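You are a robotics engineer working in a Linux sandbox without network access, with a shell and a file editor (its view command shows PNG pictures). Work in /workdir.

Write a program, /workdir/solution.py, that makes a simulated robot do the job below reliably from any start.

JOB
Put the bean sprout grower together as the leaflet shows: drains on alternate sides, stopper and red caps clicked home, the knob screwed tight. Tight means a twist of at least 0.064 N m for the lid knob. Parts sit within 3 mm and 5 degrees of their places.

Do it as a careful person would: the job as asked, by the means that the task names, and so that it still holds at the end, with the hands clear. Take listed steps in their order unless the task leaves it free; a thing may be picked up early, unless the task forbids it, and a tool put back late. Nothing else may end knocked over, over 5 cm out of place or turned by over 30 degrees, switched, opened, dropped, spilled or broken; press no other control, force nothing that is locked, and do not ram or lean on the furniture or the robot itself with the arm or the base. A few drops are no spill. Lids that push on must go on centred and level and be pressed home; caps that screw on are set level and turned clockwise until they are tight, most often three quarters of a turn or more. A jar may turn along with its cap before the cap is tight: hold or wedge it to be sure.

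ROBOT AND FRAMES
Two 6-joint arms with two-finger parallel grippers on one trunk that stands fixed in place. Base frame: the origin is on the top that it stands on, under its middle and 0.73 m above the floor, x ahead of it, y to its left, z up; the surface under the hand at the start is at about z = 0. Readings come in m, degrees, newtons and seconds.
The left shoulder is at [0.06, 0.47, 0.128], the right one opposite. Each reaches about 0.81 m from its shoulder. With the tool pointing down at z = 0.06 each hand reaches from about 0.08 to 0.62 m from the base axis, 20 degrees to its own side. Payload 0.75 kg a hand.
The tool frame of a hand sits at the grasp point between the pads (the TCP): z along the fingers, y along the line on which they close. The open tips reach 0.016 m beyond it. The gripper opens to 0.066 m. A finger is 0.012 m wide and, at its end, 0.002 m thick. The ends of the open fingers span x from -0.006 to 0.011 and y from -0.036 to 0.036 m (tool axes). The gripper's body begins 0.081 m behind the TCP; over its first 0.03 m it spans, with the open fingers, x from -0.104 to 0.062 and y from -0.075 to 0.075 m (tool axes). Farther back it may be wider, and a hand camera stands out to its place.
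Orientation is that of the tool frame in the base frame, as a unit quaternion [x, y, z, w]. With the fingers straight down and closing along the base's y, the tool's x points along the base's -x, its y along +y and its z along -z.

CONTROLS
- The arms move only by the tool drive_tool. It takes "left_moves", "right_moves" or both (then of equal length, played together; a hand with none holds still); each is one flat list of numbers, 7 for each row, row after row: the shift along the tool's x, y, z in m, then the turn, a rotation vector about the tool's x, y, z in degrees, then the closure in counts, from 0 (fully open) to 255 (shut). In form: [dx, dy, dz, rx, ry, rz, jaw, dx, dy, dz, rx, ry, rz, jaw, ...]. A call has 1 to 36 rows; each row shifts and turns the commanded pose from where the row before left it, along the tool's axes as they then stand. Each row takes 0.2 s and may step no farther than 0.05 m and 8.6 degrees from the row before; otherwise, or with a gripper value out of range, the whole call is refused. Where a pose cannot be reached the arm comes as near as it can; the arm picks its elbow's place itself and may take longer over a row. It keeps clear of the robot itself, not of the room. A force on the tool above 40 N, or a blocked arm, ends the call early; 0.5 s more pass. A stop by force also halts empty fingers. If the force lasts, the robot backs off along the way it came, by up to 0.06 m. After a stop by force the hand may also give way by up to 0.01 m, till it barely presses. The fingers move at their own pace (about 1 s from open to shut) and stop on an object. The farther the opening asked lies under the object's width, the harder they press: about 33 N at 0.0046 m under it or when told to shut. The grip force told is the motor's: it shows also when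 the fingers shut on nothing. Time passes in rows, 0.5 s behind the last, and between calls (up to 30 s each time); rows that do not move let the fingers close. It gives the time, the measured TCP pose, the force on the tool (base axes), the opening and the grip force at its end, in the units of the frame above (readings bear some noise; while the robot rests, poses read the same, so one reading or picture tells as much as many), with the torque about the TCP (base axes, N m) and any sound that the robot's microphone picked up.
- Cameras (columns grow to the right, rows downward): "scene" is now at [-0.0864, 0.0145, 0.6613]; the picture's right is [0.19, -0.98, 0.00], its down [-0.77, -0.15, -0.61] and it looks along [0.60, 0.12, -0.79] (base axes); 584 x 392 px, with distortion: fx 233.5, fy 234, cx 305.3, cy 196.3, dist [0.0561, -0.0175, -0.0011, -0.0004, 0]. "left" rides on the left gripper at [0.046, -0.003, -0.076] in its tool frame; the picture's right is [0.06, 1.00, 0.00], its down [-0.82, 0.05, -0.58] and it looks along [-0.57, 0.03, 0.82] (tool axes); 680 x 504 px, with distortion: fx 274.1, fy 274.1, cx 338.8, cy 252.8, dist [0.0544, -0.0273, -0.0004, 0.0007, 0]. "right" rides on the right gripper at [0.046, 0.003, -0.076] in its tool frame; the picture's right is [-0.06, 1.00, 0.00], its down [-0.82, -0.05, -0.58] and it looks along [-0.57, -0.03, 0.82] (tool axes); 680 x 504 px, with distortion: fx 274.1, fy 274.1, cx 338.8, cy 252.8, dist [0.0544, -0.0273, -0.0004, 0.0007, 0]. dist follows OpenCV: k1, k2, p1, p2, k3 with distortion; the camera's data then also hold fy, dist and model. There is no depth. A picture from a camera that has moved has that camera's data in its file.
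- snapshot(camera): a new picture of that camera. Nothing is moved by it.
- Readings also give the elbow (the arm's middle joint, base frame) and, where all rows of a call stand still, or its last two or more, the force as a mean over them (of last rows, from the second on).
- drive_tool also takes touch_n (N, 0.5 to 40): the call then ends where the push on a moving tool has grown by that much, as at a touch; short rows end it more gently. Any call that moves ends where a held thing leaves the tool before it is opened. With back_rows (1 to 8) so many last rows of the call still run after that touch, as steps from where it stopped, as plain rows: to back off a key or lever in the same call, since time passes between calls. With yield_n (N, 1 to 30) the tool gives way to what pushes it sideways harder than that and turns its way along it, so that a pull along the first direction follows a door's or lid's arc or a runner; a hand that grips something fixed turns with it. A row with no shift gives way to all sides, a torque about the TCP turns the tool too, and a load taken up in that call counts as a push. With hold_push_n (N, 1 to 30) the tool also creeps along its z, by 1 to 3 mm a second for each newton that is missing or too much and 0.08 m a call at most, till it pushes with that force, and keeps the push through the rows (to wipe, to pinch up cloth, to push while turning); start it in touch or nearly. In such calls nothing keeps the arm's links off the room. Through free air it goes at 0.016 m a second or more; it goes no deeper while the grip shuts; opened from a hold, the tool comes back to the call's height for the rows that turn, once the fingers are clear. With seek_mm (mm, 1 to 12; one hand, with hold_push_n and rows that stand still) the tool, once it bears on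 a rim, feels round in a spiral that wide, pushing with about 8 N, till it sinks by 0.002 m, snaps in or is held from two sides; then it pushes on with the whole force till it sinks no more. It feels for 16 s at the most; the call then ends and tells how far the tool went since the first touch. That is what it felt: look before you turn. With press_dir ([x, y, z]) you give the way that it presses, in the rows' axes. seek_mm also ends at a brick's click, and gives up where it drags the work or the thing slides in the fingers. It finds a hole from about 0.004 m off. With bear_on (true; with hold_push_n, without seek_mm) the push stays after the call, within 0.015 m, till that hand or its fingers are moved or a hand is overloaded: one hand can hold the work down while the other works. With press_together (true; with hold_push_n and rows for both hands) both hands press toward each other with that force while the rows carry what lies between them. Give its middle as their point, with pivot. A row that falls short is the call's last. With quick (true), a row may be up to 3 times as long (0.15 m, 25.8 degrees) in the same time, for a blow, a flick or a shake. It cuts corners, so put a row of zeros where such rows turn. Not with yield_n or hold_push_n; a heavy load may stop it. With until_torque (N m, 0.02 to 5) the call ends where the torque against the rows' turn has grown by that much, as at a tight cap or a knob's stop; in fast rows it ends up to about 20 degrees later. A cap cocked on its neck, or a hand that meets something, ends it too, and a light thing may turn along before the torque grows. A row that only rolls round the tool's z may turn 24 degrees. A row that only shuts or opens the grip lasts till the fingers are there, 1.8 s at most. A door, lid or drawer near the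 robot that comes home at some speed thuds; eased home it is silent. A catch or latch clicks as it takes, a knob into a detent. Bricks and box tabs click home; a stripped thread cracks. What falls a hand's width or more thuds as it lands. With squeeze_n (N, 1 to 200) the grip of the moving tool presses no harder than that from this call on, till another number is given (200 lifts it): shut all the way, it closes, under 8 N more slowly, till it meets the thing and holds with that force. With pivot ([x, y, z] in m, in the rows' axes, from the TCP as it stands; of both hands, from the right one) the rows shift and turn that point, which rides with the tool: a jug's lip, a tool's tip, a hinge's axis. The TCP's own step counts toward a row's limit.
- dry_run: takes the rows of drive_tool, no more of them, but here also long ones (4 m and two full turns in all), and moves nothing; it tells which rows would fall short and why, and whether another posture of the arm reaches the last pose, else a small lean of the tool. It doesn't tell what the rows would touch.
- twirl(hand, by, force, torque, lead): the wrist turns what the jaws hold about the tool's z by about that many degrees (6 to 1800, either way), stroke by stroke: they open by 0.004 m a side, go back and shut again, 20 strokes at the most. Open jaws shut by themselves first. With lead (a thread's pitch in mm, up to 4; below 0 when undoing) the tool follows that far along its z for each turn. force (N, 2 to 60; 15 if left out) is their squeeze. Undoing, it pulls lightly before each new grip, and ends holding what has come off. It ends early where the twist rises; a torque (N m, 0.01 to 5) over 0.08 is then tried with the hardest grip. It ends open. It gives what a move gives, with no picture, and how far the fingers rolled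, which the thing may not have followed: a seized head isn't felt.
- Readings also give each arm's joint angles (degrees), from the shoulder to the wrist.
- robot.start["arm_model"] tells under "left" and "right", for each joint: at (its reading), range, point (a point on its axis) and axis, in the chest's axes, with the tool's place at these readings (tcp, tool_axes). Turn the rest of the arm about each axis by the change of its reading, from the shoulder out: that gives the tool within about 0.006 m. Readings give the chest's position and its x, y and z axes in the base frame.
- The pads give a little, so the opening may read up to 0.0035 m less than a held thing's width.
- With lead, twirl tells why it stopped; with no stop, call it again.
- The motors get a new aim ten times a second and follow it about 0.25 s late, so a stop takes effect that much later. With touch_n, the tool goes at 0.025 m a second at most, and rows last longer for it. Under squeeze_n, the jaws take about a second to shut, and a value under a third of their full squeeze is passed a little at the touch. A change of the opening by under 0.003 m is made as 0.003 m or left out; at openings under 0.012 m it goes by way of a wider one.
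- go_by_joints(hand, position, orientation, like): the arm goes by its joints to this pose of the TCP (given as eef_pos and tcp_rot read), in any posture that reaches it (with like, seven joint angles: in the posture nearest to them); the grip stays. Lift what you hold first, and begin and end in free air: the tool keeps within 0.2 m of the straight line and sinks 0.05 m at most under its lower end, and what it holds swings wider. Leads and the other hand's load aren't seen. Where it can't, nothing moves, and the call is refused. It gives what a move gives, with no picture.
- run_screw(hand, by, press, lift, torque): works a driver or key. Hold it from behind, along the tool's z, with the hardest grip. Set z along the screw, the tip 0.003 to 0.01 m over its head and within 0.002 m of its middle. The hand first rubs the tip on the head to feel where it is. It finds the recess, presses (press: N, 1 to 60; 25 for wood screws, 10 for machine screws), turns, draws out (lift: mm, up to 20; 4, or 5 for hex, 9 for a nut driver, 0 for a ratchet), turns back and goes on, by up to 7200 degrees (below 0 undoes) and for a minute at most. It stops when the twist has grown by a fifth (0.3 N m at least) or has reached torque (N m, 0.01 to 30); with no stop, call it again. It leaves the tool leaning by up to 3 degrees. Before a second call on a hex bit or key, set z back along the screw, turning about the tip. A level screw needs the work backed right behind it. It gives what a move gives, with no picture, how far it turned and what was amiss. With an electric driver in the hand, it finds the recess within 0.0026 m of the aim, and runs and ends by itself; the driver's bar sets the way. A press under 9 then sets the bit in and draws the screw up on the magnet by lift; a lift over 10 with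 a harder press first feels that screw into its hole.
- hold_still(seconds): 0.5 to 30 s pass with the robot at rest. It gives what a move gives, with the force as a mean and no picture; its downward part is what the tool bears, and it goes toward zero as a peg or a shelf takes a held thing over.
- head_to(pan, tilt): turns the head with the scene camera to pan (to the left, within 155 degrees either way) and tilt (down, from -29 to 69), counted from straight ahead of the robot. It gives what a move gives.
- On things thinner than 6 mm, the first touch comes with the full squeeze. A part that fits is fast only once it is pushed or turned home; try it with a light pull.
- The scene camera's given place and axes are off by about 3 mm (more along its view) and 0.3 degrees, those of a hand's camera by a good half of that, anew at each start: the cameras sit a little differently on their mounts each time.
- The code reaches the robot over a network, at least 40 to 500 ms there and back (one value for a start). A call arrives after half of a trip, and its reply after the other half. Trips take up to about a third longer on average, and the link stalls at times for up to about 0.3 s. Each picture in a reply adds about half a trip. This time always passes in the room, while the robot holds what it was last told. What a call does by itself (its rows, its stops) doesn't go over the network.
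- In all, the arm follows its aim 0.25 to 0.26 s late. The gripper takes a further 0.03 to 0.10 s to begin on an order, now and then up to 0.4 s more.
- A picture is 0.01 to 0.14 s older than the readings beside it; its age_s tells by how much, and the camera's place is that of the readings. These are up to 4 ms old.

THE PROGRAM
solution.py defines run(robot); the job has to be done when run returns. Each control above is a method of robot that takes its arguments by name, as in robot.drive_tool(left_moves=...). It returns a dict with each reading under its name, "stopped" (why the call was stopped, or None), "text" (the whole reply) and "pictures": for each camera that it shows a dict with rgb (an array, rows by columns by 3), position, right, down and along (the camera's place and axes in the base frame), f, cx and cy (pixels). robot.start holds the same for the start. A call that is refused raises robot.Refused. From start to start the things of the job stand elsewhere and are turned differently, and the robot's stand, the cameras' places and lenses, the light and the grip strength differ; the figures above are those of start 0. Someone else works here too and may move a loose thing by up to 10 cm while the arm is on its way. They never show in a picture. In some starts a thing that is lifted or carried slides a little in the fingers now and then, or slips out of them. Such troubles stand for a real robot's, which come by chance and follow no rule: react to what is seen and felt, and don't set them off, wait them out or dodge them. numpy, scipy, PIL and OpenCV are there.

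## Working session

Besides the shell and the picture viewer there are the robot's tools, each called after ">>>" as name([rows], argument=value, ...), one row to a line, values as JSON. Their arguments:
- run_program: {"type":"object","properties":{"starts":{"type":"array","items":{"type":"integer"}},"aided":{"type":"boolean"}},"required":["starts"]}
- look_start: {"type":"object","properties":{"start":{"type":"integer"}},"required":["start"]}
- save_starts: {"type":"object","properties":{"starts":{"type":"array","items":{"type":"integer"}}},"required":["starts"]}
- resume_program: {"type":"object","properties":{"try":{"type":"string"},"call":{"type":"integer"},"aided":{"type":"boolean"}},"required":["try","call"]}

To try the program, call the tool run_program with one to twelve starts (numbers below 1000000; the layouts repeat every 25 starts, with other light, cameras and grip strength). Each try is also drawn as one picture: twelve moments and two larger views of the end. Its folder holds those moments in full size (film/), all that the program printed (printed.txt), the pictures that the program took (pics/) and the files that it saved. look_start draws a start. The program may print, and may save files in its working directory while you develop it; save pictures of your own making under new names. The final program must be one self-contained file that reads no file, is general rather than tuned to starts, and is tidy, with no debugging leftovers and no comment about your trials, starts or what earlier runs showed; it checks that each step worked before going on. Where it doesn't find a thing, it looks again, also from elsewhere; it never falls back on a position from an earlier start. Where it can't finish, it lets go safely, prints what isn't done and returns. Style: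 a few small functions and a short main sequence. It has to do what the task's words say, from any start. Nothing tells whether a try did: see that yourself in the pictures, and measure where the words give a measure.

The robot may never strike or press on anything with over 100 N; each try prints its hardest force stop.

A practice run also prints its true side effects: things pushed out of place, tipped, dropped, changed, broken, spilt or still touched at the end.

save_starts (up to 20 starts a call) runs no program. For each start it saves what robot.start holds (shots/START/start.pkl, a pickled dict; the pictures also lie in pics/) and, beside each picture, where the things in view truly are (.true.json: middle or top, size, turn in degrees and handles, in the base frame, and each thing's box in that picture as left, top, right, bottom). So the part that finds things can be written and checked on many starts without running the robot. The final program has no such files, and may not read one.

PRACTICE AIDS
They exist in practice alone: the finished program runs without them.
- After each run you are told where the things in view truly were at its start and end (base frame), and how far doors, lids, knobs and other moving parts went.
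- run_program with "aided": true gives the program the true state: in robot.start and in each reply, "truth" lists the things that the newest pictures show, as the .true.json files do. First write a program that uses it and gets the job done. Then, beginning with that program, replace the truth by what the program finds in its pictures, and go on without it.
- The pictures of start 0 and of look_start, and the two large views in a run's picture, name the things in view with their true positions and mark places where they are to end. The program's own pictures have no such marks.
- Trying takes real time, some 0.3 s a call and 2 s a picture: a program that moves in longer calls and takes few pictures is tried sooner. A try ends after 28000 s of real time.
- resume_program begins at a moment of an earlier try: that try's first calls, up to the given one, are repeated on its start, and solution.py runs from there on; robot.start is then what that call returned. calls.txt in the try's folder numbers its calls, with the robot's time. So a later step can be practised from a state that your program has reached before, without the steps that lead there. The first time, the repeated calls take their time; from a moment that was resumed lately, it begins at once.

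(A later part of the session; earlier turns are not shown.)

```bash
cd /workdir; cat src/c_vision.py
```

```text
# ---------------------------------------------------------------- vision

TABLE_RGB = np.array([0.70, 0.55, 0.36], np.float32)
TINTS = {"white": lambda r, g, b: np.minimum(r, b),
         "cream": lambda r, g, b: np.minimum(r, b),
         "green": lambda r, g, b: 2.5 * np.maximum(g - np.maximum(0.9 * r, b), -0.03),
         "blue": lambda r, g, b: 2 * np.maximum(b - np.maximum(0.8 * r, 0.9 * g), -0.05),
         "red": lambda r, g, b: np.maximum(r - 1.3 * g, -0.03),
         "wood": lambda r, g, b: np.maximum(6 * (r - 1.1 * g - 0.26 * b) / (r + g + b + 0.2), -0.1),
         "black": lambda r, g, b: 2 * np.maximum(b - 0.8 * r - 0.25 * g, -0.19)}
HUES = {"white": lambda r, g, b: (b > 0.62 * r) & (r > 0.95 * g) & (r > 0.33),
        "cream": lambda r, g, b: (b > 0.565 * r) & (b < 0.8 * r) & (r > g) & (r > 0.3),
        "green": lambda r, g, b: (g > 1.1 * r) & (g > 1.15 * b),
        "blue": lambda r, g, b: (b > 1.2 * r) & (b > 1.1 * g) & (b > 0.1),
        "red": lambda r, g, b: (r > 1.75 * g) & (r > 0.2),
        "wood": lambda r, g, b: (r > 1.36 * g) & (r < 1.7 * g) & (r > 0.25),
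        "black": lambda r, g, b: (g < 0.27) & (b > (0.35 + 1.5 * g) * r) & (b < 1.35 * r) & (r > 0.9 * g)}


class Picture:
    """A picture whose colours are balanced on the table, and where it was taken from."""

    def __init__(self, shot, place, gains):
        self.shot, self.place = shot, place
        self.rgb = shot["rgb"].astype(np.float32) / 255 * gains
        self.smooth = cv2.GaussianBlur(self.rgb, (0, 0), 0.7)
        self.size = np.array(self.rgb.shape[1::-1])
        self.tints = {}

    def project(self, P):
        """The pixels of points given in the camera's frame."""
        shot = self.shot
        z = np.maximum(P[..., 2], 1)
        x, y = P[..., 0] / z, P[..., 1] / z
        k1, k2, p1, p2 = shot["dist"][:4]
        r = np.minimum(x * x + y * y, 2.6)
        d = 1 + k1 * r + k2 * r * r
        return np.stack([shot["f"] * (x * d + 2 * p1 * x * y + p2 * (r + 2 * x * x)) + shot["cx"],
                         shot["fy"] * (y * d + p1 * (r + 2 * y * y) + 2 * p2 * x * y) + shot["cy"]], -1)

    def pixels(self, P):
        return self.project(carry(inv(self.place), P))

    def shows(self, uv, margin=4):
        return ((uv > margin) & (uv < self.size - 1 - margin)).all(-1)

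    def tint(self, colour, closing=1):
        """An image that is high where a colour is well lit, with holes up to a size closed."""
        if (colour, closing) not in self.tints:
            image = TINTS[colour](*cv2.split(self.smooth))
            disc = cv2.getStructuringElement(cv2.MORPH_ELLIPSE, (closing, closing))
            self.tints[colour, closing] = cv2.morphologyEx(image, cv2.MORPH_CLOSE, disc)
        return self.tints[colour, closing]

    def has(self, colour, uv):
        """Whether the pixels are of a colour."""
        return HUES[colour](*np.moveaxis(sample(self.smooth, uv), -1, 0))


def sample(image, uv):
    flat = uv.reshape(-1, uv.shape[-2], 2).astype(np.float32)
    values = cv2.remap(image, flat, None, cv2.INTER_LINEAR, borderMode=cv2.BORDER_REPLICATE)
    return values.reshape(uv.shape[:-1] + image.shape[2:])


def camera_place(shot):
    """Where the robot reckons that a picture was taken from."""
    T = pose(*np.multiply(shot["position"], 1000))
    T[:3, :3] = Rotation.from_matrix(np.c_[shot["right"], shot["down"], shot["along"]]).as_matrix()
    return T


def table_gains(shot):
    """The channel gains that give the table its usual colour."""
    picture = Picture(shot, camera_place(shot), 1)
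    uv = picture.pixels(np.mgrid[80:500:6, -400:400:6, 0:1].reshape(3, -1).T)
    rgb = sample(picture.rgb, uv[picture.shows(uv)]) + 0.01
    wooden = (rgb[:, 0] > 1.25 * rgb[:, 2]) & (rgb[:, 0] > rgb[:, 1]) & (rgb[:, 0] < 1.7 * rgb[:, 1])
    return TABLE_RGB / np.median(rgb[wooden], axis=0)


def hidden(points, eye, solids):
    """Which points have one of the (shape, pose) solids between them and the eye."""
    length = norm(eye - points, axis=1)
    way = (eye - points) / length[:, None]
    hit = np.zeros(len(points), bool)
    for shape, T in solids:
        nearest, reach = ((T[:3, 3] - points) * way).sum(1), shape.reach
        near = (norm(np.cross(T[:3, 3] - points, way), axis=1) < reach) & (nearest > -reach) & ~hit
        if near.any():
            steps = np.maximum(nearest[near] - reach, 1.5)[:, None] + np.arange(0, 2 * reach, 2.5)
            steps = np.minimum(steps, length[near, None] - 10)
            path = points[near, None] + way[near, None] * steps[..., None]
            hit[near] = shape.inside(carry(inv(T), path)).any(1)
    return hit


def seen_edges(picture, shape, T, solids):
    """A part's edge points in view, their pixels' normals toward its lit side and the outer ones."""
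    eye, view = picture.place[:3, 3], inv(picture.place) @ T
    own_eye = carry(inv(T), eye)
    rows = shape.edges(own_eye)
    points, tangent, inward, outer = rows[:, :3], rows[:, 3:6], rows[:, 6:9], rows[:, 9] > 0
    uv = picture.project(carry(view, points))
    along = picture.project(carry(view, points + 0.1 * tangent)) - uv
    normal = np.c_[along[:, 1], -along[:, 0]] / (norm(along, axis=1)[:, None] + 1e-9)
    normal *= np.sign(((picture.project(carry(view, points + 0.1 * inward)) - uv) * normal).sum(1))[:, None]
    keep = picture.shows(uv) & (carry(view, points)[:, 2] > 30)
    keep &= outer | (shape.rim * scale_at(picture, T) > 3.5)
    keep[keep] = ~hidden(carry(T, (points - 0.3 * inward)[keep]), eye, [(shape, T)] + solids)
    if shape is STOPPER:
        beside = points - inward
        beyond = beside + 50 * (beside - own_eye) / norm(beside - own_eye, axis=1)[:, None]
        keep &= ~hidden(beyond, own_eye, [(shape, np.eye(4))])
    return points[keep], normal[keep], outer[keep]


def scale_at(picture, T):
    """Pixels per mm at a pose."""
    return picture.shot["f"] / max((inv(picture.place) @ T)[2, 3], 40)


def tint_for(picture, shape, T):
    closing = 2 * int(4.5 * scale_at(picture, T) + 0.5) + 1 if shape is MESH else 1
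    return picture.tint(shape.colour, closing)


def shifted(points, steps):
    """The points under each of many poses, given as vectors."""
    turns = Rotation.from_rotvec(steps[:, 3:], degrees=True).as_matrix()
    return points @ turns.transpose(0, 2, 1) + steps[:, None, :3]


def contrast(image, uv, normal, width):
    """How clearly the image steps up across each point, from -1 to 1."""
    if width > 1.5:
        image = cv2.blur(image, (2 * int(width * 0.7) + 1,) * 2)
    step = sample(image, uv + width * normal) - sample(image, uv - width * normal)
    return step / (abs(step) + 0.1)


def anneal(score, spread, reach):
    """The best of random steps within a spread, drawn ever closer; reach is their size in pixels."""
    random = np.random.default_rng(0)
    best, size = np.zeros((1, 6)), 1.0
    while True:
        steps = best[random.integers(len(best), size=500)] + size * random.normal(size=(500, 6))
        steps = np.r_[best, steps]
        values = score(steps * spread, max(1.5, 0.6 * size * reach)) - 0.002 * (steps ** 2).sum(1)
        best = steps[np.argsort(-values)[:12]]
        size *= 0.6
        if size * reach < 0.6:
            return best[0] * spread


def align(picture, parts, frame, spread, solids):
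    """The move, within a spread about a frame, that lays the parts' outlines on the picture's."""
    outlines, reach = [], 0
    for shape, T in parts:
        points, normal, outer = seen_edges(picture, shape, T, solids)
        if outer.sum() >= 10:
            points = carry(inv(frame) @ T, points[outer])
            outlines.append((tint_for(picture, shape, T), points, normal[outer]))
            lever = np.radians(max(spread[3:])) * norm(points, axis=1).mean()
            reach = max(reach, scale_at(picture, T) * max(*spread[:3], lever))
    if not outlines:
        return np.eye(4)
    view = inv(picture.place) @ frame

    def score(steps, width):
        values = []
        for image, points, normal in outlines:
            use = slice(None, None, 1 + len(points) * len(outlines) // 150)
            uv = picture.project(carry(view, shifted(points[use], steps)))
            values.append(contrast(image, uv, normal[use], width))
        return np.hstack(values).mean(1)

    return frame @ pose(*anneal(score, spread, reach)) @ inv(frame)


def slopes_across(image, uv, normal, reach):
    """The image's slope along each normal, every half pixel within a reach."""
    line = uv[:, None] + np.arange(-reach - 1, reach + 1.01, 0.5)[:, None] * normal[:, None]
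    along = np.c_[-normal[:, 1], normal[:, 0]][:, None]
    values = sum(sample(image, line + k * along) for k in (-1, 0, 1)) / 3
    return values[:, 2:] - values[:, :-2]


def find_steps(picture, shape, T, edges, reach, sharp=False):
    """How far along its normal each edge point finds its step in the picture, and how strong that is."""
    points, normal, outer = edges
    uv = picture.pixels(carry(T, points))
    if sharp and shape is not MESH:
        slope = norm(slopes_across(picture.smooth, uv, normal, reach), axis=2)
    else:
        slope = slopes_across(tint_for(picture, shape, T), uv, normal, reach)
        slope[~outer] = slopes_across(picture.smooth, uv, normal, reach)[~outer].sum(2)
    d = np.arange(-reach, reach + 0.01, 0.5)
    a, b, c = slope[:, :-2], slope[:, 1:-1], slope[:, 2:]
    peaks = b * (b >= a) * (b > c) * np.exp(-0.5 * (d / reach) ** 2)
    i, k = np.arange(len(uv)), peaks.argmax(1)
    bend = np.minimum(a - 2 * b + c, -1e-6)
    return d[k] + 0.25 * np.clip((a - c) / bend, -2, 2)[i, k], peaks[i, k]


class Fit:
    """A part's pose as a picture shows it.

    share is the part of its edges in view that agree, count their number, and score how well
    edges and colour together bear it out."""

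    def __init__(self, T, cov, share=0.0, count=0, score=0.0):
        self.T, self.cov, self.share, self.count, self.score = T, cov, share, count, score


def refine(picture, shape, T, prior, spread, solids):
    """Fits a part's edges to a fraction of a pixel, starting at T and keeping near the prior."""
    pull = np.diag(np.r_[spread, 0.2] ** -2.0)
    for k, reach in enumerate((3, 2, 2, 1.5, 1.5)):
        if k in (0, 2):
            edges = points, normal, outer = seen_edges(picture, shape, T, solids)
        if outer.sum() < 10:
            return Fit(prior, np.diag(spread ** 2))
        offset, strength = find_steps(picture, shape, T, edges, reach, sharp=k > 1)
        uv = picture.project(carry(inv(picture.place) @ T, shifted(points, 0.01 * np.eye(7, 6, -1))))
        slopes = np.c_[((uv[1:] - uv[0]) * normal).sum(2).T * 100, np.ones(len(points))]
        trust = np.clip(strength / 0.04, 0, 1) ** 2 / 0.6 ** 2
        away, step = np.r_[vector(inv(prior) @ T), 0], np.zeros(7)
        for _ in range(5):
            weighted = slopes.T * trust / (1 + ((offset - slopes @ step) / (0.4 * reach)) ** 2) ** 2
            step = np.linalg.solve(weighted @ slopes + pull, weighted @ offset - pull @ away)
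        T = T @ pose(*step[:6])
    offset, strength = find_steps(picture, shape, T, edges, 1.5)
    agree = (abs(offset) < 1.2) & (strength > 0.012)
    uv, normal = picture.pixels(carry(T, points[outer])), normal[outer]
    score = (agree.mean() * contrast(tint_for(picture, shape, T), uv, normal, 1.5).mean()
             * picture.has(shape.colour, uv + normal * max(2, 2 * scale_at(picture, T))).mean())
    return Fit(T, inv(weighted @ slopes + pull)[:6, :6], agree.mean(), agree.sum(), score)


def locate(picture, shape, prior, spread, solids=()):
    """Finds a part near a prior pose; spread is the doubt about it along and about its axes."""
    spread, solids = np.array(spread, float), list(solids)
    T = align(picture, [(shape, prior)], prior, spread, solids) @ prior
    return refine(picture, shape, T, prior, spread, solids)


def blobs(picture, shape, z, count=6):
    """The likeliest places for a part of this size and colour that stands at a height."""
    step, half = (2 if shape.round else 4), shape.half
    grid = np.moveaxis(np.mgrid[-20:600:step, -600:600:step, 0:1][..., 0], 0, -1) + [0, 0, z + shape.waist]
    uv = picture.pixels(grid)
    top_view = (picture.has(shape.colour, uv) & picture.shows(uv)).astype(np.float32)
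    x, y = np.mgrid[-28:29, -28:29] * step
    yaws, scores = np.radians(np.arange(0, 90, 90 if shape.round else 10)), []
    for c, s in zip(np.cos(yaws), np.sin(yaws)):
        out = (np.hypot(x, y) if shape.round else np.maximum(abs(c * x + s * y), abs(c * y - s * x))) - half
        inner, outer = (out > -25) & (out < 0), (out > 6) & (out < 18)
        scores.append(cv2.filter2D(top_view, -1, inner / inner.sum() - outer / outer.sum()))
    best = np.max(scores, axis=0)
    for _ in range(count):
        i, j = np.unravel_index(best.argmax(), best.shape)
        if best[i, j] > 0.2:
            yield pose(*grid[i, j, :2], z, rz=np.degrees(yaws[np.argmax([score[i, j] for score in scores])]))
        best[norm(grid - grid[i, j], axis=2) < 1.3 * half + 4] = 0


def search(picture, shape, solids, z=0.0):
    """All parts of a kind that the picture shows standing at a height, the clearest first."""
    spread = (4, 4, 0.7, 0.3, 0.3, 0.1) if shape.round else (8, 8, 2, 0.3, 0.3, 6)
    turns = (0, 90, 180, 270) if shape is MESH else (0,)
    fits = [max((locate(picture, shape, T @ pose(rz=turn), spread, solids) for turn in turns),
                key=lambda fit: fit.score) for T in blobs(picture, shape, z)]
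    clear = [fit for fit in fits if fit.score > 0.22 and fit.count > (30 if shape.round else 60)]
    return sorted(clear, key=lambda fit: -fit.score)




def pipe_turn(picture, shape, T, solids):
    """The quarter turn that brings a tray's x axis onto its drain pipe, if one spot stands out."""
    grey = np.log(picture.smooth.sum(2) + 0.15)
    detail = abs(grey - cv2.GaussianBlur(grey, (0, 0), max(1.5, 2 * scale_at(picture, T))))
    marks = {}
    for turn in (0, 90, 180, 270):
        pipe = T @ pose(rz=turn) @ pose(PIPE_X)
        top = carry(pipe, np.mgrid[-4:5, -4:5, 21:25:3].reshape(3, -1).T)
        room = carry(pipe, np.mgrid[-7:8:7, -7:8:7, 21:22].reshape(3, -1).T)
        if not hidden(room, picture.place[:3, 3], [(shape, T)] + solids).any():
            marks[turn] = sample(detail, picture.pixels(top)).mean()
    note("  pipe marks", {k: int(v * 1000) for k, v in marks.items()})
    ranked = sorted(marks, key=marks.get, reverse=True)
    if len(ranked) > 2 and marks[ranked[0]] > max(0.035, 1.6 * marks[ranked[1]]):
        return ranked[0]
    return None
```

```bash
cd /workdir; cat src/d_kinematics.py src/e_arm.py
```

```text
# ---------------------------------------------------------------- kinematics and calibration

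SHOULDERS = {"left": np.array([60, 470, 128.0]), "right": np.array([60, -470, 128.0])}
UPPER_ARM, FOREARM, HAND = np.array([60, 0, 300.0]), 300.0, 200.0
TOOL_AXES = np.array([[0, 0, 1.0], [0, 1, 0], [-1, 0, 0]])


def spin(axis, angle):
    c, s = np.cos(np.radians(angle)), np.sin(np.radians(angle))
    i, j = (axis + 1) % 3, (axis + 2) % 3
    R = np.eye(3)
    R[i, i], R[i, j], R[j, i], R[j, j] = c, -s, s, c
    return R


def forward(side, joints):
    """The tool's pose at these joint angles."""
    R = spin(2, joints[0]) @ spin(1, joints[1])
    elbow = SHOULDERS[side] + R @ UPPER_ARM
    R = R @ spin(1, joints[2] - 90)
    wrist = elbow + FOREARM * R[:, 0]
    R = R @ spin(0, joints[3]) @ spin(1, joints[4]) @ spin(0, joints[5])
    T = np.eye(4)
    T[:3, :3], T[:3, 3] = R @ TOOL_AXES, wrist + HAND * R[:, 0]
    return T


def backward(side, T):
    """The joint angles, with the elbow up, that bring the tool to a pose or as near as can be."""
    w = T[:3, 3] - HAND * T[:3, 2] - SHOULDERS[side]
    upper, span, crook = norm(UPPER_ARM), norm(w), np.arctan2(UPPER_ARM[0], UPPER_ARM[2])
    lift = np.arccos(np.clip((upper ** 2 + span ** 2 - FOREARM ** 2) / (2 * upper * span), -1, 1))
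    bend = np.arccos(np.clip((upper ** 2 + FOREARM ** 2 - span ** 2) / (2 * upper * FOREARM), -1, 1))
    waist, shoulder, elbow = np.degrees([np.arctan2(w[1], w[0]),
                                         np.arctan2(norm(w[:2]), w[2]) - lift - crook,
                                         np.pi - bend + crook])
    M = (spin(2, waist) @ spin(1, shoulder + elbow - 90)).T @ T[:3, :3] @ TOOL_AXES.T
    wrist = np.arctan2(M[1, 0], -M[2, 0]), np.arccos(np.clip(M[0, 0], -1, 1)), np.arctan2(M[0, 1], M[0, 2])
    return np.r_[waist, shoulder, elbow, np.degrees(wrist)]


def tool_reading(reply, side):
    T = pose(*np.multiply(reply[side + "_eef_pos"], 1000))
    T[:3, :3] = Rotation.from_quat(reply[side + "_tcp_rot"]).as_matrix()
    return T


class Camera:
    """The scene camera, which truly sits a little off its given place."""
    doubt = np.array([4, 4, 6, 0.4, 0.4, 0.4])

    def __init__(self, robot, name):
        self.robot, self.name = robot, name
        self.gains = table_gains(robot.start["pictures"][name])
        self.errors = np.zeros(len(self.doubt))

    def true_place(self, given, errors):
        return given @ pose(*errors)

    def picture(self, shot=None):
        shot = shot or self.robot.snapshot(camera=self.name)["pictures"][self.name]
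        return Picture(shot, self.true_place(camera_place(shot), self.errors), self.gains)


class HandCamera(Camera):
    """A hand's camera. Its errors are the arm's: of the joints, of the base and of the tool."""
    doubt = np.array([3, 3, 3, 3, 3, 3, 6, 6, 6, 2, 2, 2, 0.2, 0.2, 0.2])

    def __init__(self, robot, name):
        super().__init__(robot, name)
        self.mount = inv(tool_reading(robot.start, name)) @ camera_place(robot.start["pictures"][name])

    def true_place(self, given, errors):
        joints = backward(self.name, given @ inv(self.mount)) + errors[:6]
        return pose(*errors[6:9]) @ forward(self.name, joints) @ pose(*errors[9:]) @ self.mount

    def true_tool(self, joints):
        """Where the fingers truly are when the joints read so."""
        return pose(*self.errors[6:9]) @ forward(self.name, joints + self.errors[:6])

    def joints_for(self, T):
        return backward(self.name, pose(*-self.errors[6:9]) @ T) - self.errors[:6]


class Part:
    """A part, its pose as last seen and the height of what it stands on."""

    def __init__(self, shape, T):
        self.shape, self.T, self.z = shape, T if shape is MESH else facing(T), 0.0
        self.home, self.drain_known = self.T, False


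class Sighting:
    """A part on the table as one picture shows it, for the calibration."""

    def __init__(self, camera, picture, part, fit):
        self.camera, self.part, self.given = camera, part, camera_place(picture.shot)
        self.view = inv(picture.place) @ fit.T
        floor = np.diag([0.6, 0.6, 0.8, 0.5, 0.5, 0.25]) ** 2 * max(1, norm(self.view[:3, 3]) / 220) ** 2
        self.weight = inv(np.linalg.cholesky(4 * fit.cov + floor))


def calibrate(sightings):
    """Adjusts the cameras' errors and the parts' places on the table till the sightings agree."""
    cameras = list(dict.fromkeys(s.camera for s in sightings))
    parts = list(dict.fromkeys(s.part for s in sightings))
    starts = [c.errors for c in cameras] + [np.r_[p.T[:2, 3], yaw_of(p.T)] for p in parts]
    cuts = np.cumsum([len(values) for values in starts])[:-1]

    def misses(x):
        values = dict(zip(cameras + parts, np.split(x, cuts)))
        back = {p: inv(pose(*values[p][:2], rz=values[p][2])) for p in parts}
        places, out = {}, [values[c] / c.doubt for c in cameras]
        for s in sightings:
            key = s.given.tobytes()
            if key not in places:
                places[key] = s.camera.true_place(s.given, values[s.camera])
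            miss = s.weight @ vector(back[s.part] @ places[key] @ s.view)
            out.append(miss / (1 + miss @ miss / 16) ** 0.25)
        return np.concatenate(out)

    found = np.split(least_squares(misses, np.concatenate(starts), max_nfev=8, ftol=1e-3).x, cuts)
    for camera, errors in zip(cameras, found):
        camera.errors = errors
    for part, (x, y, yaw) in zip(parts, found[len(cameras):]):
        part.T = pose(x, y, rz=yaw)


def sight_parts(camera, picture, parts, spread, solids):
    """Sightings of the square parts, in a picture whose place is in doubt by a spread."""
    square = [p for p in parts if not p.shape.round]
    move = align(picture, [(p.shape, p.T) for p in square], picture.place, np.array(spread), solids)
    picture.place = inv(move) @ picture.place
    solids = [(shape, inv(move) @ T) for shape, T in solids]
    for part in square:
        others = solids + [(p.shape, p.T) for p in square if p is not part]
        fit = locate(picture, part.shape, part.T, (4, 4, 4, 2, 2, 2), others)
        down = picture.place[2, 3] / norm((picture.place - part.T)[:3, 3])
        if fit.share > 0.7 and fit.count > 50 and down > 0.45:
            yield Sighting(camera, picture, part, fit)


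# ---------------------------------------------------------------- arms

OPEN = 66.0
SHOULDER, WRIST = np.eye(6)[1], np.eye(6)[3:]
DOWN = pose(ry=180)
JOINT_LIMITS = np.array([[-170, -95, 30, -140, 15, -168], [170, 66, 165, 140, 118, 168]])


def hand_spheres(width):
    """Balls (x, y, z, radius) in the tool frame that fill a hand."""
    fingers = [(2, side * (width / 2 + y), z, r) for side in (-1, 1)
               for y, z, r in ((0, 10, 6), (3, -4, 10), (7, -28, 17), (10, -56, 26))]
    return np.array(fingers + [(-6, -48, -102, 33), (-6, 48, -102, 33), (-6, 0, -102, 33), (48, 0, -90, 17),
                               (-55, 0, -118, 36), (-90, 0, -118, 36), (0, 0, -155, 45), (0, 0, -210, 50)])


class Trouble(Exception):
    """A step has not worked."""


class Arm:
    """An arm that is led in true poses, making up for the friction in its joints.

    A joint stays put while its command lies within a band round its reading, so each is
    commanded to the edge of that band in the way it is to go. The bands are learnt as it moves."""

    def __init__(self, robot, side):
        self.robot, self.side, self.camera = robot, side, HandCamera(robot, side)
        self.band = np.array([[-0.15, -1.2, -0.5, -0.05, -0.9, -0.3], [0.2, 0.4, 0.5, 0.2, -0.5, 0.1]])
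        self.opening, self.load, self.snapped = OPEN, None, False
        self.read(robot.start)
        self.command = backward(side, pose(*tool_reading(robot.start, side)[:3, 3]) @ DOWN)

    def read(self, reply):
        self.joints = backward(self.side, tool_reading(reply, self.side))
        self.width = reply[self.side + "_grip_width"] * 1000
        self.snapped |= "snap" in reply["text"]
        return reply

    @property
    def tool(self):
        return self.camera.true_tool(self.joints)

    def fingers(self):
        return Fingers(self.width), self.tool

    def spheres(self, joints, width=None):
        """The hand and the forearm at these joint angles, as balls in the base frame."""
        T, balls = self.camera.true_tool(joints), hand_spheres(self.opening if width is None else width)
        elbow = SHOULDERS[self.side] + spin(2, joints[0]) @ spin(1, joints[1]) @ UPPER_ARM
        forearm = np.linspace(T[:3, 3] - HAND * T[:3, 2], elbow, 6)[1:]
        return np.r_[carry_balls(T, balls), np.c_[forearm, np.full(5, 40)]]

    def loaded(self, joints):
        """The arm's balls together with some for the part that it holds."""
        if self.load is None:
            return self.spheres(joints)
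        shape, grip = self.load
        return np.r_[self.spheres(joints), carry_balls(self.camera.true_tool(joints) @ grip, shape.balls)]

    def line(self, start, goal, step):
        """Joint angles along a straight line of the tool from one set of them to another."""
        a, b = self.camera.true_tool(start), self.camera.true_tool(goal)
        count = int(max(norm((a - b)[:3, 3]) / step, norm(vector(inv(a) @ b)[3:]) / 8,
                        abs(goal - start).max() / 8)) + 1
        path = []
        for t in np.arange(1, count + 1) / count:
            T = self.camera.true_tool(start + t * (goal - start))
            T[:3, 3] = (a + t * (b - a))[:3, 3]
            path.append(np.clip(self.camera.joints_for(T), JOINT_LIMITS[0] - 5, JOINT_LIMITS[1] + 5))
        return path

    def send(self, commands, **options):
        """Plays commanded joint angles as rows."""
        jaw = float(np.clip((OPEN - self.opening) / OPEN * 255, 0, 255))
        rows = []
        for command in commands:
            step = inv(forward(self.side, self.command)) @ forward(self.side, command)
            shift, turn = np.split(vector(step), 2)
            count = int(max(norm(shift) / 49.5, norm(turn) / 8.5)) + 1
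            for k in range(count):
                back = pose(0, 0, 0, *(-turn * k / count))[:3, :3]
                rows.append([*(back @ shift / count / 1000), *(turn / count), jaw])
            self.command = command
        for first in range(0, len(rows), 36):
            moves = {self.side + "_moves": np.ravel(rows[first:first + 36]).tolist()}
            reply = self.read(self.robot.drive_tool(**moves, **options))
            if reply["stopped"] or "out of reach" in reply["text"]:
                self.rest(reply)
                raise Trouble(f"the {self.side} arm has not got there ({reply['stopped'] or 'out of reach'})")
        return reply

    def rest(self, reply):
        """Commands the arm to where it is, after a call that has left its command elsewhere."""
        T = forward(self.side, self.joints)
        self.command = self.joints
        if "pose is now the measured one" not in reply["text"]:
            with contextlib.suppress(self.robot.Refused):
                self.read(self.robot.go_by_joints(hand=self.side, position=(T[:3, 3] / 1000).tolist(),
                                                  orientation=Rotation.from_matrix(T[:3, :3]).as_quat().tolist()))

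    def follow(self, path, learn=True, **options):
        """Leads the joints along a path."""
        at, way, lead = self.joints, np.zeros(6), self.command - self.joints
        commands = []
        for joints in path + path[-1:]:
            moving = abs(joints - at) > 0.06
            way = np.where(moving, np.sign(joints - at), way)
            lead = np.where(moving, np.where(way > 0, self.band[1], self.band[0]), lead)
            at = np.where(moving, joints, at)
            commands.append(at + lead)
        reply = self.send(commands, **options)
        if learn:
            short = (at - self.joints) * abs(way)
            self.band += 0.3 * np.clip(short, -0.6, 0.6) * np.array([way < 0, way > 0])
        return reply

    def lead(self, poses, step, **options):
        """Moves the tool through poses along straight lines."""
        stops = [self.joints] + [self.camera.joints_for(T) for T in poses]
        return self.follow([joints for a, b in zip(stops, stops[1:]) for joints in self.line(a, b, step)], **options)

    def move(self, T, step=45, **options):
        return self.lead([T], step, **options)

    def settle(self, T, within=0.6, tries=5):
        """Moves till the readings put the tool at a pose."""
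        for _ in range(tries):
            miss = vector(inv(T) @ self.tool)
            if norm(miss[:3]) < within and norm(miss[3:]) < 0.7 * within:
                return
            self.move(T, 20)

    def set_jaws(self, opening, **options):
        self.opening = opening
        return self.send([self.command], **options)

    def push(self, depth):
        """Commands the tool deeper than before, so that it presses harder on what it stands on."""
        lead = self.camera.joints_for(pose(z=-depth) @ self.tool) - self.joints
        return self.send([self.command + lead] * 2)

    def ease(self):
        """Stops pressing."""
        return self.send([self.joints + self.band.mean(0)])

    @property
    def carried(self):
        """The pose of the part in the hand."""
        return self.tool @ self.load[1]

    def holding_at(self, T):
        """The tool pose that holds the load at a pose."""
        return T @ inv(self.load[1])

    def swung(self, joints, z):
        """The joint angles after the shoulder alone has brought the load to a height."""
        for _ in range(3):
            at = (self.camera.true_tool(joints) @ self.load[1])[:3, 3]
            joints = joints + SHOULDER * np.degrees((at[2] - z) / norm((at - SHOULDERS[self.side])[:2]))
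        return joints

    def landing(self, joints, goal):
        """How the load would miss a goal if the shoulder alone lowered it."""
        return vector(inv(goal) @ self.camera.true_tool(self.swung(joints, goal[2, 3])) @ self.load[1])

    def poised(self, goal, gap):
        """The joint angles that hold the load a gap over a goal, a swing of the shoulder away."""
        return self.swung(self.camera.joints_for(self.holding_at(goal)), goal[2, 3] + gap)

    def aim(self, goal, gap, within):
        """Brings the load's landing onto a goal, by the wrist alone when little is left to do."""
        for _ in range(5):
            miss = self.landing(self.joints, goal)
            note("    aim", miss, "gap %.1f" % (self.carried[2, 3] - goal[2, 3]))
            if (abs(miss) < within).all():
                return
            if norm(miss[:2]) > 3.5 or (abs(miss[3:5]) > within[3:5]).any():
                self.follow(self.line(self.joints, self.poised(goal, gap + 2), 10))
            else:
                self.trim(goal, -miss * (abs(miss) > 0.6 * within))

    def trim(self, goal, change):
        """Shifts and turns the load's landing in the plane of a goal, by the wrist alone."""
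        miss, planar = self.landing(self.joints, goal), [0, 1, 5]
        slopes = np.transpose([self.landing(self.joints + turn, goal) - miss for turn in WRIST])
        self.follow([self.joints + np.linalg.solve(slopes[planar], change[planar]) @ WRIST])

    def sink(self, z):
        """Lowers the load by the shoulder alone, so that the other joints add no error."""
        goal = self.swung(self.joints, z)
        count = int(abs(self.carried[2, 3] - z) / 3) + 1
        return self.follow(list(np.linspace(self.joints, goal, count + 1)[1:]), learn=False)
```

```bash
cd /workdir; cat src/f_bench.py src/g_job.py
```

```text
# ---------------------------------------------------------------- the bench

KIT = {BASIN: 1, LID: 1, BLUE: 1, MESH: 3, GREEN: 3, STOPPER: 1, CAP: 4, KNOB: 1}
CLUTTER_HEIGHT = 275
TRUNK = np.array([(0, 0, z, 40.0) for z in range(20, 700, 40)])


class Bench:
    """The robot and what it knows of the parts."""

    def __init__(self, robot):
        self.robot, self.head = robot, Camera(robot, "scene")
        self.left, self.right = self.arms = Arm(robot, "left"), Arm(robot, "right")
        self.parts, self.sightings, self.overviews = [], [], [self.head.picture(robot.start["pictures"]["scene"])]
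        self.clutter, self.stack = [], []

    def other(self, arm):
        return self.right if arm is self.left else self.left

    def of(self, shape):
        return [part for part in self.parts if part.shape is shape]

    def loose(self, shape):
        return [part for part in self.of(shape) if part not in self.stack]

    def solids(self, *but):
        return [(p.shape, p.T) for p in self.parts if p not in but] + [arm.fingers() for arm in self.arms]

    def map_clutter(self):
        """Marks, in each overview, what is neither table nor a part."""
        self.clutter = []
        for picture in self.overviews:
            r, g, b = cv2.split(picture.smooth)
            mask = np.uint8(~((r > 1.15 * g) & (r < 1.5 * g) & (b < 0.6 * r) & (b > 0.3 * r)))
            for part in self.parts:
                half, top = part.shape.half + 10, part.shape.height + 5
                corners = np.array(list(itertools.product((-half, half), (-half, half), (0, top))))
                cv2.fillConvexPoly(mask, cv2.convexHull(np.int32(picture.pixels(carry(part.T, corners)))), 0)
            mask = cv2.morphologyEx(mask, cv2.MORPH_OPEN, np.ones((5, 5), np.uint8))
            self.clutter.append((picture, cv2.distanceTransform(1 - mask, cv2.DIST_L2, 3)))

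    def clutter_gap(self, balls):
        """The gap between balls and clutter, which may be wherever a ball and its foot both show it."""
        gap = np.full(len(balls), -np.inf if self.clutter else np.inf)
        for (picture, distance), points in itertools.product(self.clutter, (balls[:, :3], balls[:, :3] * (1, 1, 0))):
            size = norm(points - picture.place[:3, 3], axis=1) / picture.shot["f"]
            gap = np.maximum(gap, sample(distance, picture.pixels(points)) * size - balls[:, 3])
        return gap

    def crowding(self, balls, ignore=(), others=None):
        """A cost for how near balls come to the parts, to clutter and to other balls."""
        centres, radii = balls[:, :3], balls[:, 3]
        gaps = [(p.shape.distance(carry(inv(p.T), centres)) - radii).min() for p in self.parts
                if p not in ignore and (norm(centres - p.T[:3, 3], axis=1) - radii).min() < 2 * p.shape.half + 30]
        lows = centres[:, 2] - radii
        gaps.append(np.maximum(self.clutter_gap(balls) + 4, lows - CLUTTER_HEIGHT).min())
        gaps.append(lows[radii > 12].min(initial=99))
        robot = TRUNK if others is None else np.r_[TRUNK, others]
        gaps.append((norm(centres[:, None] - robot[:, :3], axis=2) - radii[:, None] - robot[:, 3]).min() - 15)
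        return (np.maximum(12 - np.array(gaps), 0) ** 2).sum() / 30

    def hazard(self, arm, T, width=None, ignore=(), others=None):
        """A cost for holding the tool at a pose; over 10 is unfit."""
        joints = arm.camera.joints_for(T)
        margin = np.minimum(joints - JOINT_LIMITS[0], JOINT_LIMITS[1] - joints)
        if margin.min() < 0:
            return 1000.0
        return (np.maximum(14 - margin, 0) ** 2).sum() / 50 + self.crowding(arm.spheres(joints, width), ignore, others)

    def travel(self, arm, T, ignore=(), descent=0):
        """Goes to a pose by the lowest way that is clear, which may end in a slow descent."""
        end, T = arm.camera.joints_for(T), lifted(arm, T, T[2, 3] + descent) if descent else T
        goal, other = arm.camera.joints_for(T), self.other(arm)
        others, best = other.spheres(other.joints), None
        for rise in (None, 0, 30, 60, 100, 150, 200):
            stops = [arm.joints, goal]
            if rise is not None:
                height = max(arm.tool[2, 3], T[2, 3]) + rise
                stops[1:1] = [arm.camera.joints_for(lifted(arm, U, height)) for U in (arm.tool, T)
                              if U[2, 3] < height - 5]
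            legs = [arm.line(a, b, 45) for a, b in zip(stops, stops[1:])]
            path = [joints for leg in legs for joints in leg + leg[-1:]]
            cost = sum(self.crowding(arm.loaded(joints), ignore, others) for joints in path[:-2]) + len(path) / 4
            cost += np.maximum(abs(path - JOINT_LIMITS.mean(0)) - np.ptp(JOINT_LIMITS, axis=0) / 2, 0).sum()
            if best is None or cost < best[0]:
                best = cost, path
        note("  travel", arm.side, len(best[1]), "cost %.1f" % (best[0] - len(best[1]) / 4))
        return arm.follow(best[1] + arm.line(goal, end, 8) if descent else best[1][:-1])

    def viewpoint(self, arm, target, distance, slant=(0, 20), others=None, near=None, screens=()):
        """A clear pose whose camera shows a target from a distance, at a slant from straight above."""
        random, best = np.random.default_rng(1), (np.inf, None)
        near = arm.joints if near is None else near
        for _ in range(400):
            bearing, roll = random.uniform(-180, 180, 2)
            aim = pose(ry=random.uniform(15, 19)) @ pose(rx=random.uniform(-15, 15))
            eye = (pose(*target, rz=bearing) @ pose(ry=random.uniform(*slant)) @ pose(z=distance, rz=roll - bearing)
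                   @ DOWN @ aim)
            T = eye @ pose(*-arm.camera.mount[:3, 3])
            cost = tilt_of(T @ DOWN) / 20 + abs(arm.camera.joints_for(T) - near).max() / 60
            if cost < best[0]:
                cost += 10 * hidden(target + 0.8 * GREEN.balls[:, :3] * (1.8, 1.8, 0), eye[:3, 3], screens).mean()
                best = min(best, (cost + self.hazard(arm, T, OPEN, others=others), T), key=lambda b: b[0])
        return best[1]

    def park(self, arm):
        """Takes an arm out of the other's way and of the scene camera's view."""
        side = np.sign(SHOULDERS[arm.side][1])
        T = pose(270, side * 350, 290, rz=-side * 45) @ DOWN
        if norm((arm.tool - T)[:3, 3]) > 40:
            self.travel(arm, T)

    def vacant(self, shape, T, ignore=()):
        """Whether no known part stands where one of this kind is seen."""
        return all(apart(T, p.T) > 0.85 * (shape.half + p.shape.half) for p in self.parts if p not in ignore)

    def add(self, shape, fits):
        """Takes up the parts found that are still missing."""
        for fit in fits:
            if self.vacant(shape, fit.T) and len(self.of(shape)) < KIT[shape]:
                self.parts.append(Part(shape, level(fit.T)))

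    def views(self, around):
        """Pictures of ever more of the table: near a place, from the head, then patch by patch."""
        spots = [(x, y, 0) for x in (420, 230) for y in (0, 170, -170, 340, -340)]
        spots = [around, None] + sorted(spots, key=lambda spot: norm(spot - around))
        for spot in spots:
            free = [arm for arm in self.arms if arm.load is None]
            arm = None if spot is None else min(free, key=lambda a: norm(SHOULDERS[a.side] - spot))
            for idle in self.arms:
                if idle is not arm:
                    self.park(idle)
            if arm is None:
                yield self.head.picture()
            else:
                arm.opening = OPEN
                self.travel(arm, self.viewpoint(arm, spot, 290, (0, 30)))
                yield arm.camera.picture()

    def hunt(self, shape, around, z=0.0, ignore=()):
        """The pose of a part of this kind that stands where none is known."""
        for picture in self.views(np.r_[around[:2], z]):
            for fit in search(picture, shape, self.solids(*ignore), z):
                if self.vacant(shape, fit.T, ignore):
                    note("  hunted", shape.name, vector(fit.T), "score %.2f" % fit.score)
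                    return level(fit.T, z)
        raise Trouble(f"the {shape.name} is not to be seen")

    def overview(self):
        """Finds the large parts with the scene camera."""
        picture = self.head.picture()
        self.overviews.append(picture)
        for shape in KIT:
            if not shape.round:
                self.add(shape, search(picture, shape, []))
        self.sightings += sight_parts(self.head, picture, self.parts, (1, 1, 1, 0.1, 0.1, 0.1), [])
        self.map_clutter()

    def sight(self, arm, spread):
        """Takes a picture with a hand's camera and calibrates the arm by it."""
        picture = arm.camera.picture()
        self.sightings += sight_parts(arm.camera, picture, self.parts, spread, [arm.fingers()])
        calibrate(self.sightings)
        return picture.shot

    def survey(self):
        self.robot.head_to(pan=0, tilt=58)
        for arm in self.arms:
            self.park(arm)
        self.overview()
        basin, shots = self.of(BASIN)[0].T[:3, 3], []
        for arm, shape in zip(self.arms, (GREEN, MESH)):
            own = np.mean([p.T[:3, 3] for p in self.of(shape)], axis=0)
            views = [(own, 300, (0, 20), -90), (basin + (110, 0, 0), 310, (0, 20), 0),
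                     (basin + (0, 0, 30), 240, (35, 45), 90), (own, 250, (0, 20), 130)]
            for k, (target, distance, slant, roll) in enumerate(views):
                near = np.r_[arm.joints[:5], roll]
                self.travel(arm, self.viewpoint(arm, target, distance, slant, near=near))
                shots.append((arm, self.sight(arm, (7, 7, 7, 3, 3, 3) if k < 3 else (4, 4, 4, 1, 1, 1))))
            self.park(arm)
        for shape in (STOPPER, CAP, KNOB):
            fits = []
            for arm, shot in shots:
                picture = arm.camera.picture(shot)
                fingers = Fingers(OPEN), picture.place @ inv(arm.camera.mount)
                fits += search(picture, shape, self.solids() + [fingers])
            self.add(shape, sorted(fits, key=lambda fit: -fit.score * fit.count))
        self.map_clutter()


def lifted(arm, T, height):
    """A tool pose raised to a height, and drawn in as far as the arm's reach demands."""
    T = pose(z=height - T[2, 3]) @ T
    wrist = T[:3, 3] - HAND * T[:3, 2] - SHOULDERS[arm.side]
    room = np.sqrt(max(580 ** 2 - wrist[2] ** 2, 0))
    return pose(*(wrist[:2] * min(0, room / norm(wrist[:2]) - 1))) @ T




# ---------------------------------------------------------------- taking parts

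# For each kind: how high above its foot the fingers bite, and how wide it is there.
BITES = {BASIN: (39, 8), GREEN: (28, 2.2), BLUE: (28, 2.2), MESH: (17, 4.7), LID: (23, 22), CAP: (20.5, 16), KNOB: (16, 28), STOPPER: (27, 11)}
LEANS = 0, 5, -5, 10, -10, 15, -15, 20, -20, 30, -30


def grips(shape):
    """The tool poses, in a part's frame, by which it can be held, each with its lean."""
    height, width = BITES[shape]
    if shape in (BASIN, *TRAYS):
        holds = [pose(rz=wall) @ pose(shape.half - 0.4 - width / 2, 0, height, rz=side)
                 for wall in range(0, 360, 90) for side in (90, -90)]
    else:
        holds = [pose(z=height, rz=yaw) for yaw in range(0, 360, 180 if shape is MESH else 15)]
    return [(hold @ DOWN @ pose(ry=lean) @ pose(z=-8), lean) for lean in LEANS for hold in holds]


def upright(T):
    """A tool pose turned about its bite till it points straight down."""
    x, y, z = carry(T, np.array([0, 0, 8]))
    return pose(x, y, z, rz=np.degrees(np.arctan2(-T[0, 1], T[1, 1]))) @ DOWN @ pose(z=-8)


def look_pose(part, grip):
    return pose(z=45 if part.shape.round else 70) @ part.T @ grip


def take_cost(bench, arm, part, grip):
    return (bench.hazard(arm, part.T @ grip, BITES[part.shape][1] + 18, [part])
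            + bench.hazard(arm, look_pose(part, grip), OPEN, [part]))


def put_cost(bench, arm, part, T):
    ignore = [part] + [p for p in bench.stack if p.shape is MESH]
    poses = [T, pose(z=50) @ T] + [upright(T)] * part.shape.round
    return sum(bench.hazard(arm, U, BITES[part.shape][1] + 10, ignore) for U in poses) / 2


def plan(bench, parts, base, place):
    """The easiest arm, part, grip and place on the base. Parts near the stack go first."""
    places = [place @ pose(rz=turn) for turn in range(0, 360, 15 if parts[0].shape.round else 360)]
    best = (np.inf,)
    for arm in bench.arms:
        puts = {}
        for part in sorted(parts, key=lambda p: apart(p.T, base.T)):
            for grip, lean in grips(part.shape):
                cost = abs(lean) / 5 + min(apart(part.T, base.T), 200) / 10
                cost += take_cost(bench, arm, part, grip) if cost < best[0] else np.inf
                for place in places if cost < min(best[0], 1000) else ():
                    key = (np.round(place @ grip, 2) + 0.0).tobytes()
                    if key not in puts:
                        puts[key] = put_cost(bench, arm, part, base.T @ place @ grip)
                    if cost + puts[key] < best[0]:
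                        best = cost + puts[key], arm, part, grip, place
    if best[0] > 200:
        raise Trouble("no hand can reach it")
    note("plan", best[0], best[1].side, vector(best[2].T), "grip", yaw_of(best[3] @ DOWN), tilt_of(best[3] @ DOWN), "place", yaw_of(best[4]))
    return best[1:]


def find(bench, picture, part, prior, spread):
    """Whether a picture shows a part near a pose; if so, the part's pose is put right."""
    fit = locate(picture, part.shape, prior, spread, bench.solids(part))
    note("  find", part.shape.name, vector(inv(prior) @ fit.T), "share %.2f count %d score %.2f" % (fit.share, fit.count, fit.score))
    found = fit.share > (0.45 if part in bench.stack else 0.55) and fit.count > 20
    if found:
        part.T = fit.T
    return found


def find_standing(bench, picture, part):
    spread = (4, 4, 0.7, 0.3, 0.3, 0.01) if part.shape.round else (4, 4, 2, 0.7, 0.7, 2)
    return find(bench, picture, part, level(part.T, part.z), spread)


def replace(bench, part):
    """Searches for a loose part that is not where it was."""
    bench.parts.remove(part)
    bench.parts.append(Part(part.shape, bench.hunt(part.shape, part.T[:3, 3])))


def find_drain(bench, arm, tray):
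    """Looks into a tray from above to see on which side its drain pipe stands."""
    near = arm.joints + 100 * WRIST[2] * -np.sign(arm.joints[5])
    bench.travel(arm, bench.viewpoint(arm, tray.T[:3, 3] + (0, 0, 20), 190, (0, 12), near=near))
    picture = arm.camera.picture()
    if not find_standing(bench, picture, tray):
        return replace(bench, tray)
    turn = pipe_turn(picture, tray.shape, tray.T, bench.solids(tray))
    if turn is not None:
        tray.T, tray.drain_known = tray.T @ pose(rz=turn), True


def look_at(bench, arm, part, grip):
    """Goes over a part and looks. True if it lies as was thought."""
    thought = part.T
    bench.travel(arm, look_pose(part, grip))
    if not find_standing(bench, arm.camera.picture(), part):
        replace(bench, part)
        return False
    return apart(part.T, thought) < 10 and abs(yaw_of(inv(thought) @ part.T)) < 8


def holds(arm, shape):
    """Whether the fingers stand as far apart as they do on a part."""
    width = BITES[shape][1]
    return abs(arm.width - width) < 1.2 + 0.1 * width


def take(bench, arm, part, grip):
    """Picks up a part that the hand has just looked at."""
    T = level(part.T, part.T[2, 3]) @ grip
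    arm.opening = BITES[part.shape][1] + 19
    arm.move(pose(z=25) @ T, 20)
    arm.move(pose(z=1) @ T, 6)
    arm.settle(T, 2, 3)
    note("  at grip", vector(inv(T) @ arm.tool))
    arm.set_jaws(0)
    note("  closed", arm.width)
    arm.load, part.home = (part.shape, inv(arm.tool) @ part.T), level(part.T)
    arm.move(pose(z=30) @ arm.tool, 15)
    if not holds(arm, part.shape):
        raise Trouble(f"the {part.shape.name} is not in the fingers")


def fetch(bench, shape, base, place):
    """Picks up a part of a kind so that it can be put in a place on the base."""
    for _ in range(8):
        while len(bench.of(shape)) < KIT[shape] and not bench.loose(shape):
            bench.parts.append(Part(shape, bench.hunt(shape, base.T[:3, 3] + (120, 0, 0))))
        arm, part, grip, turned = plan(bench, bench.loose(shape), base, place)
        bench.park(bench.other(arm))
        arm.opening = OPEN
        if shape in TRAYS and not part.drain_known:
            find_drain(bench, arm, part)
        elif look_at(bench, arm, part, grip):
            take(bench, arm, part, grip)
            return arm, part, turned
    raise Trouble(f"no {shape.name} is seen well enough to be taken")
```

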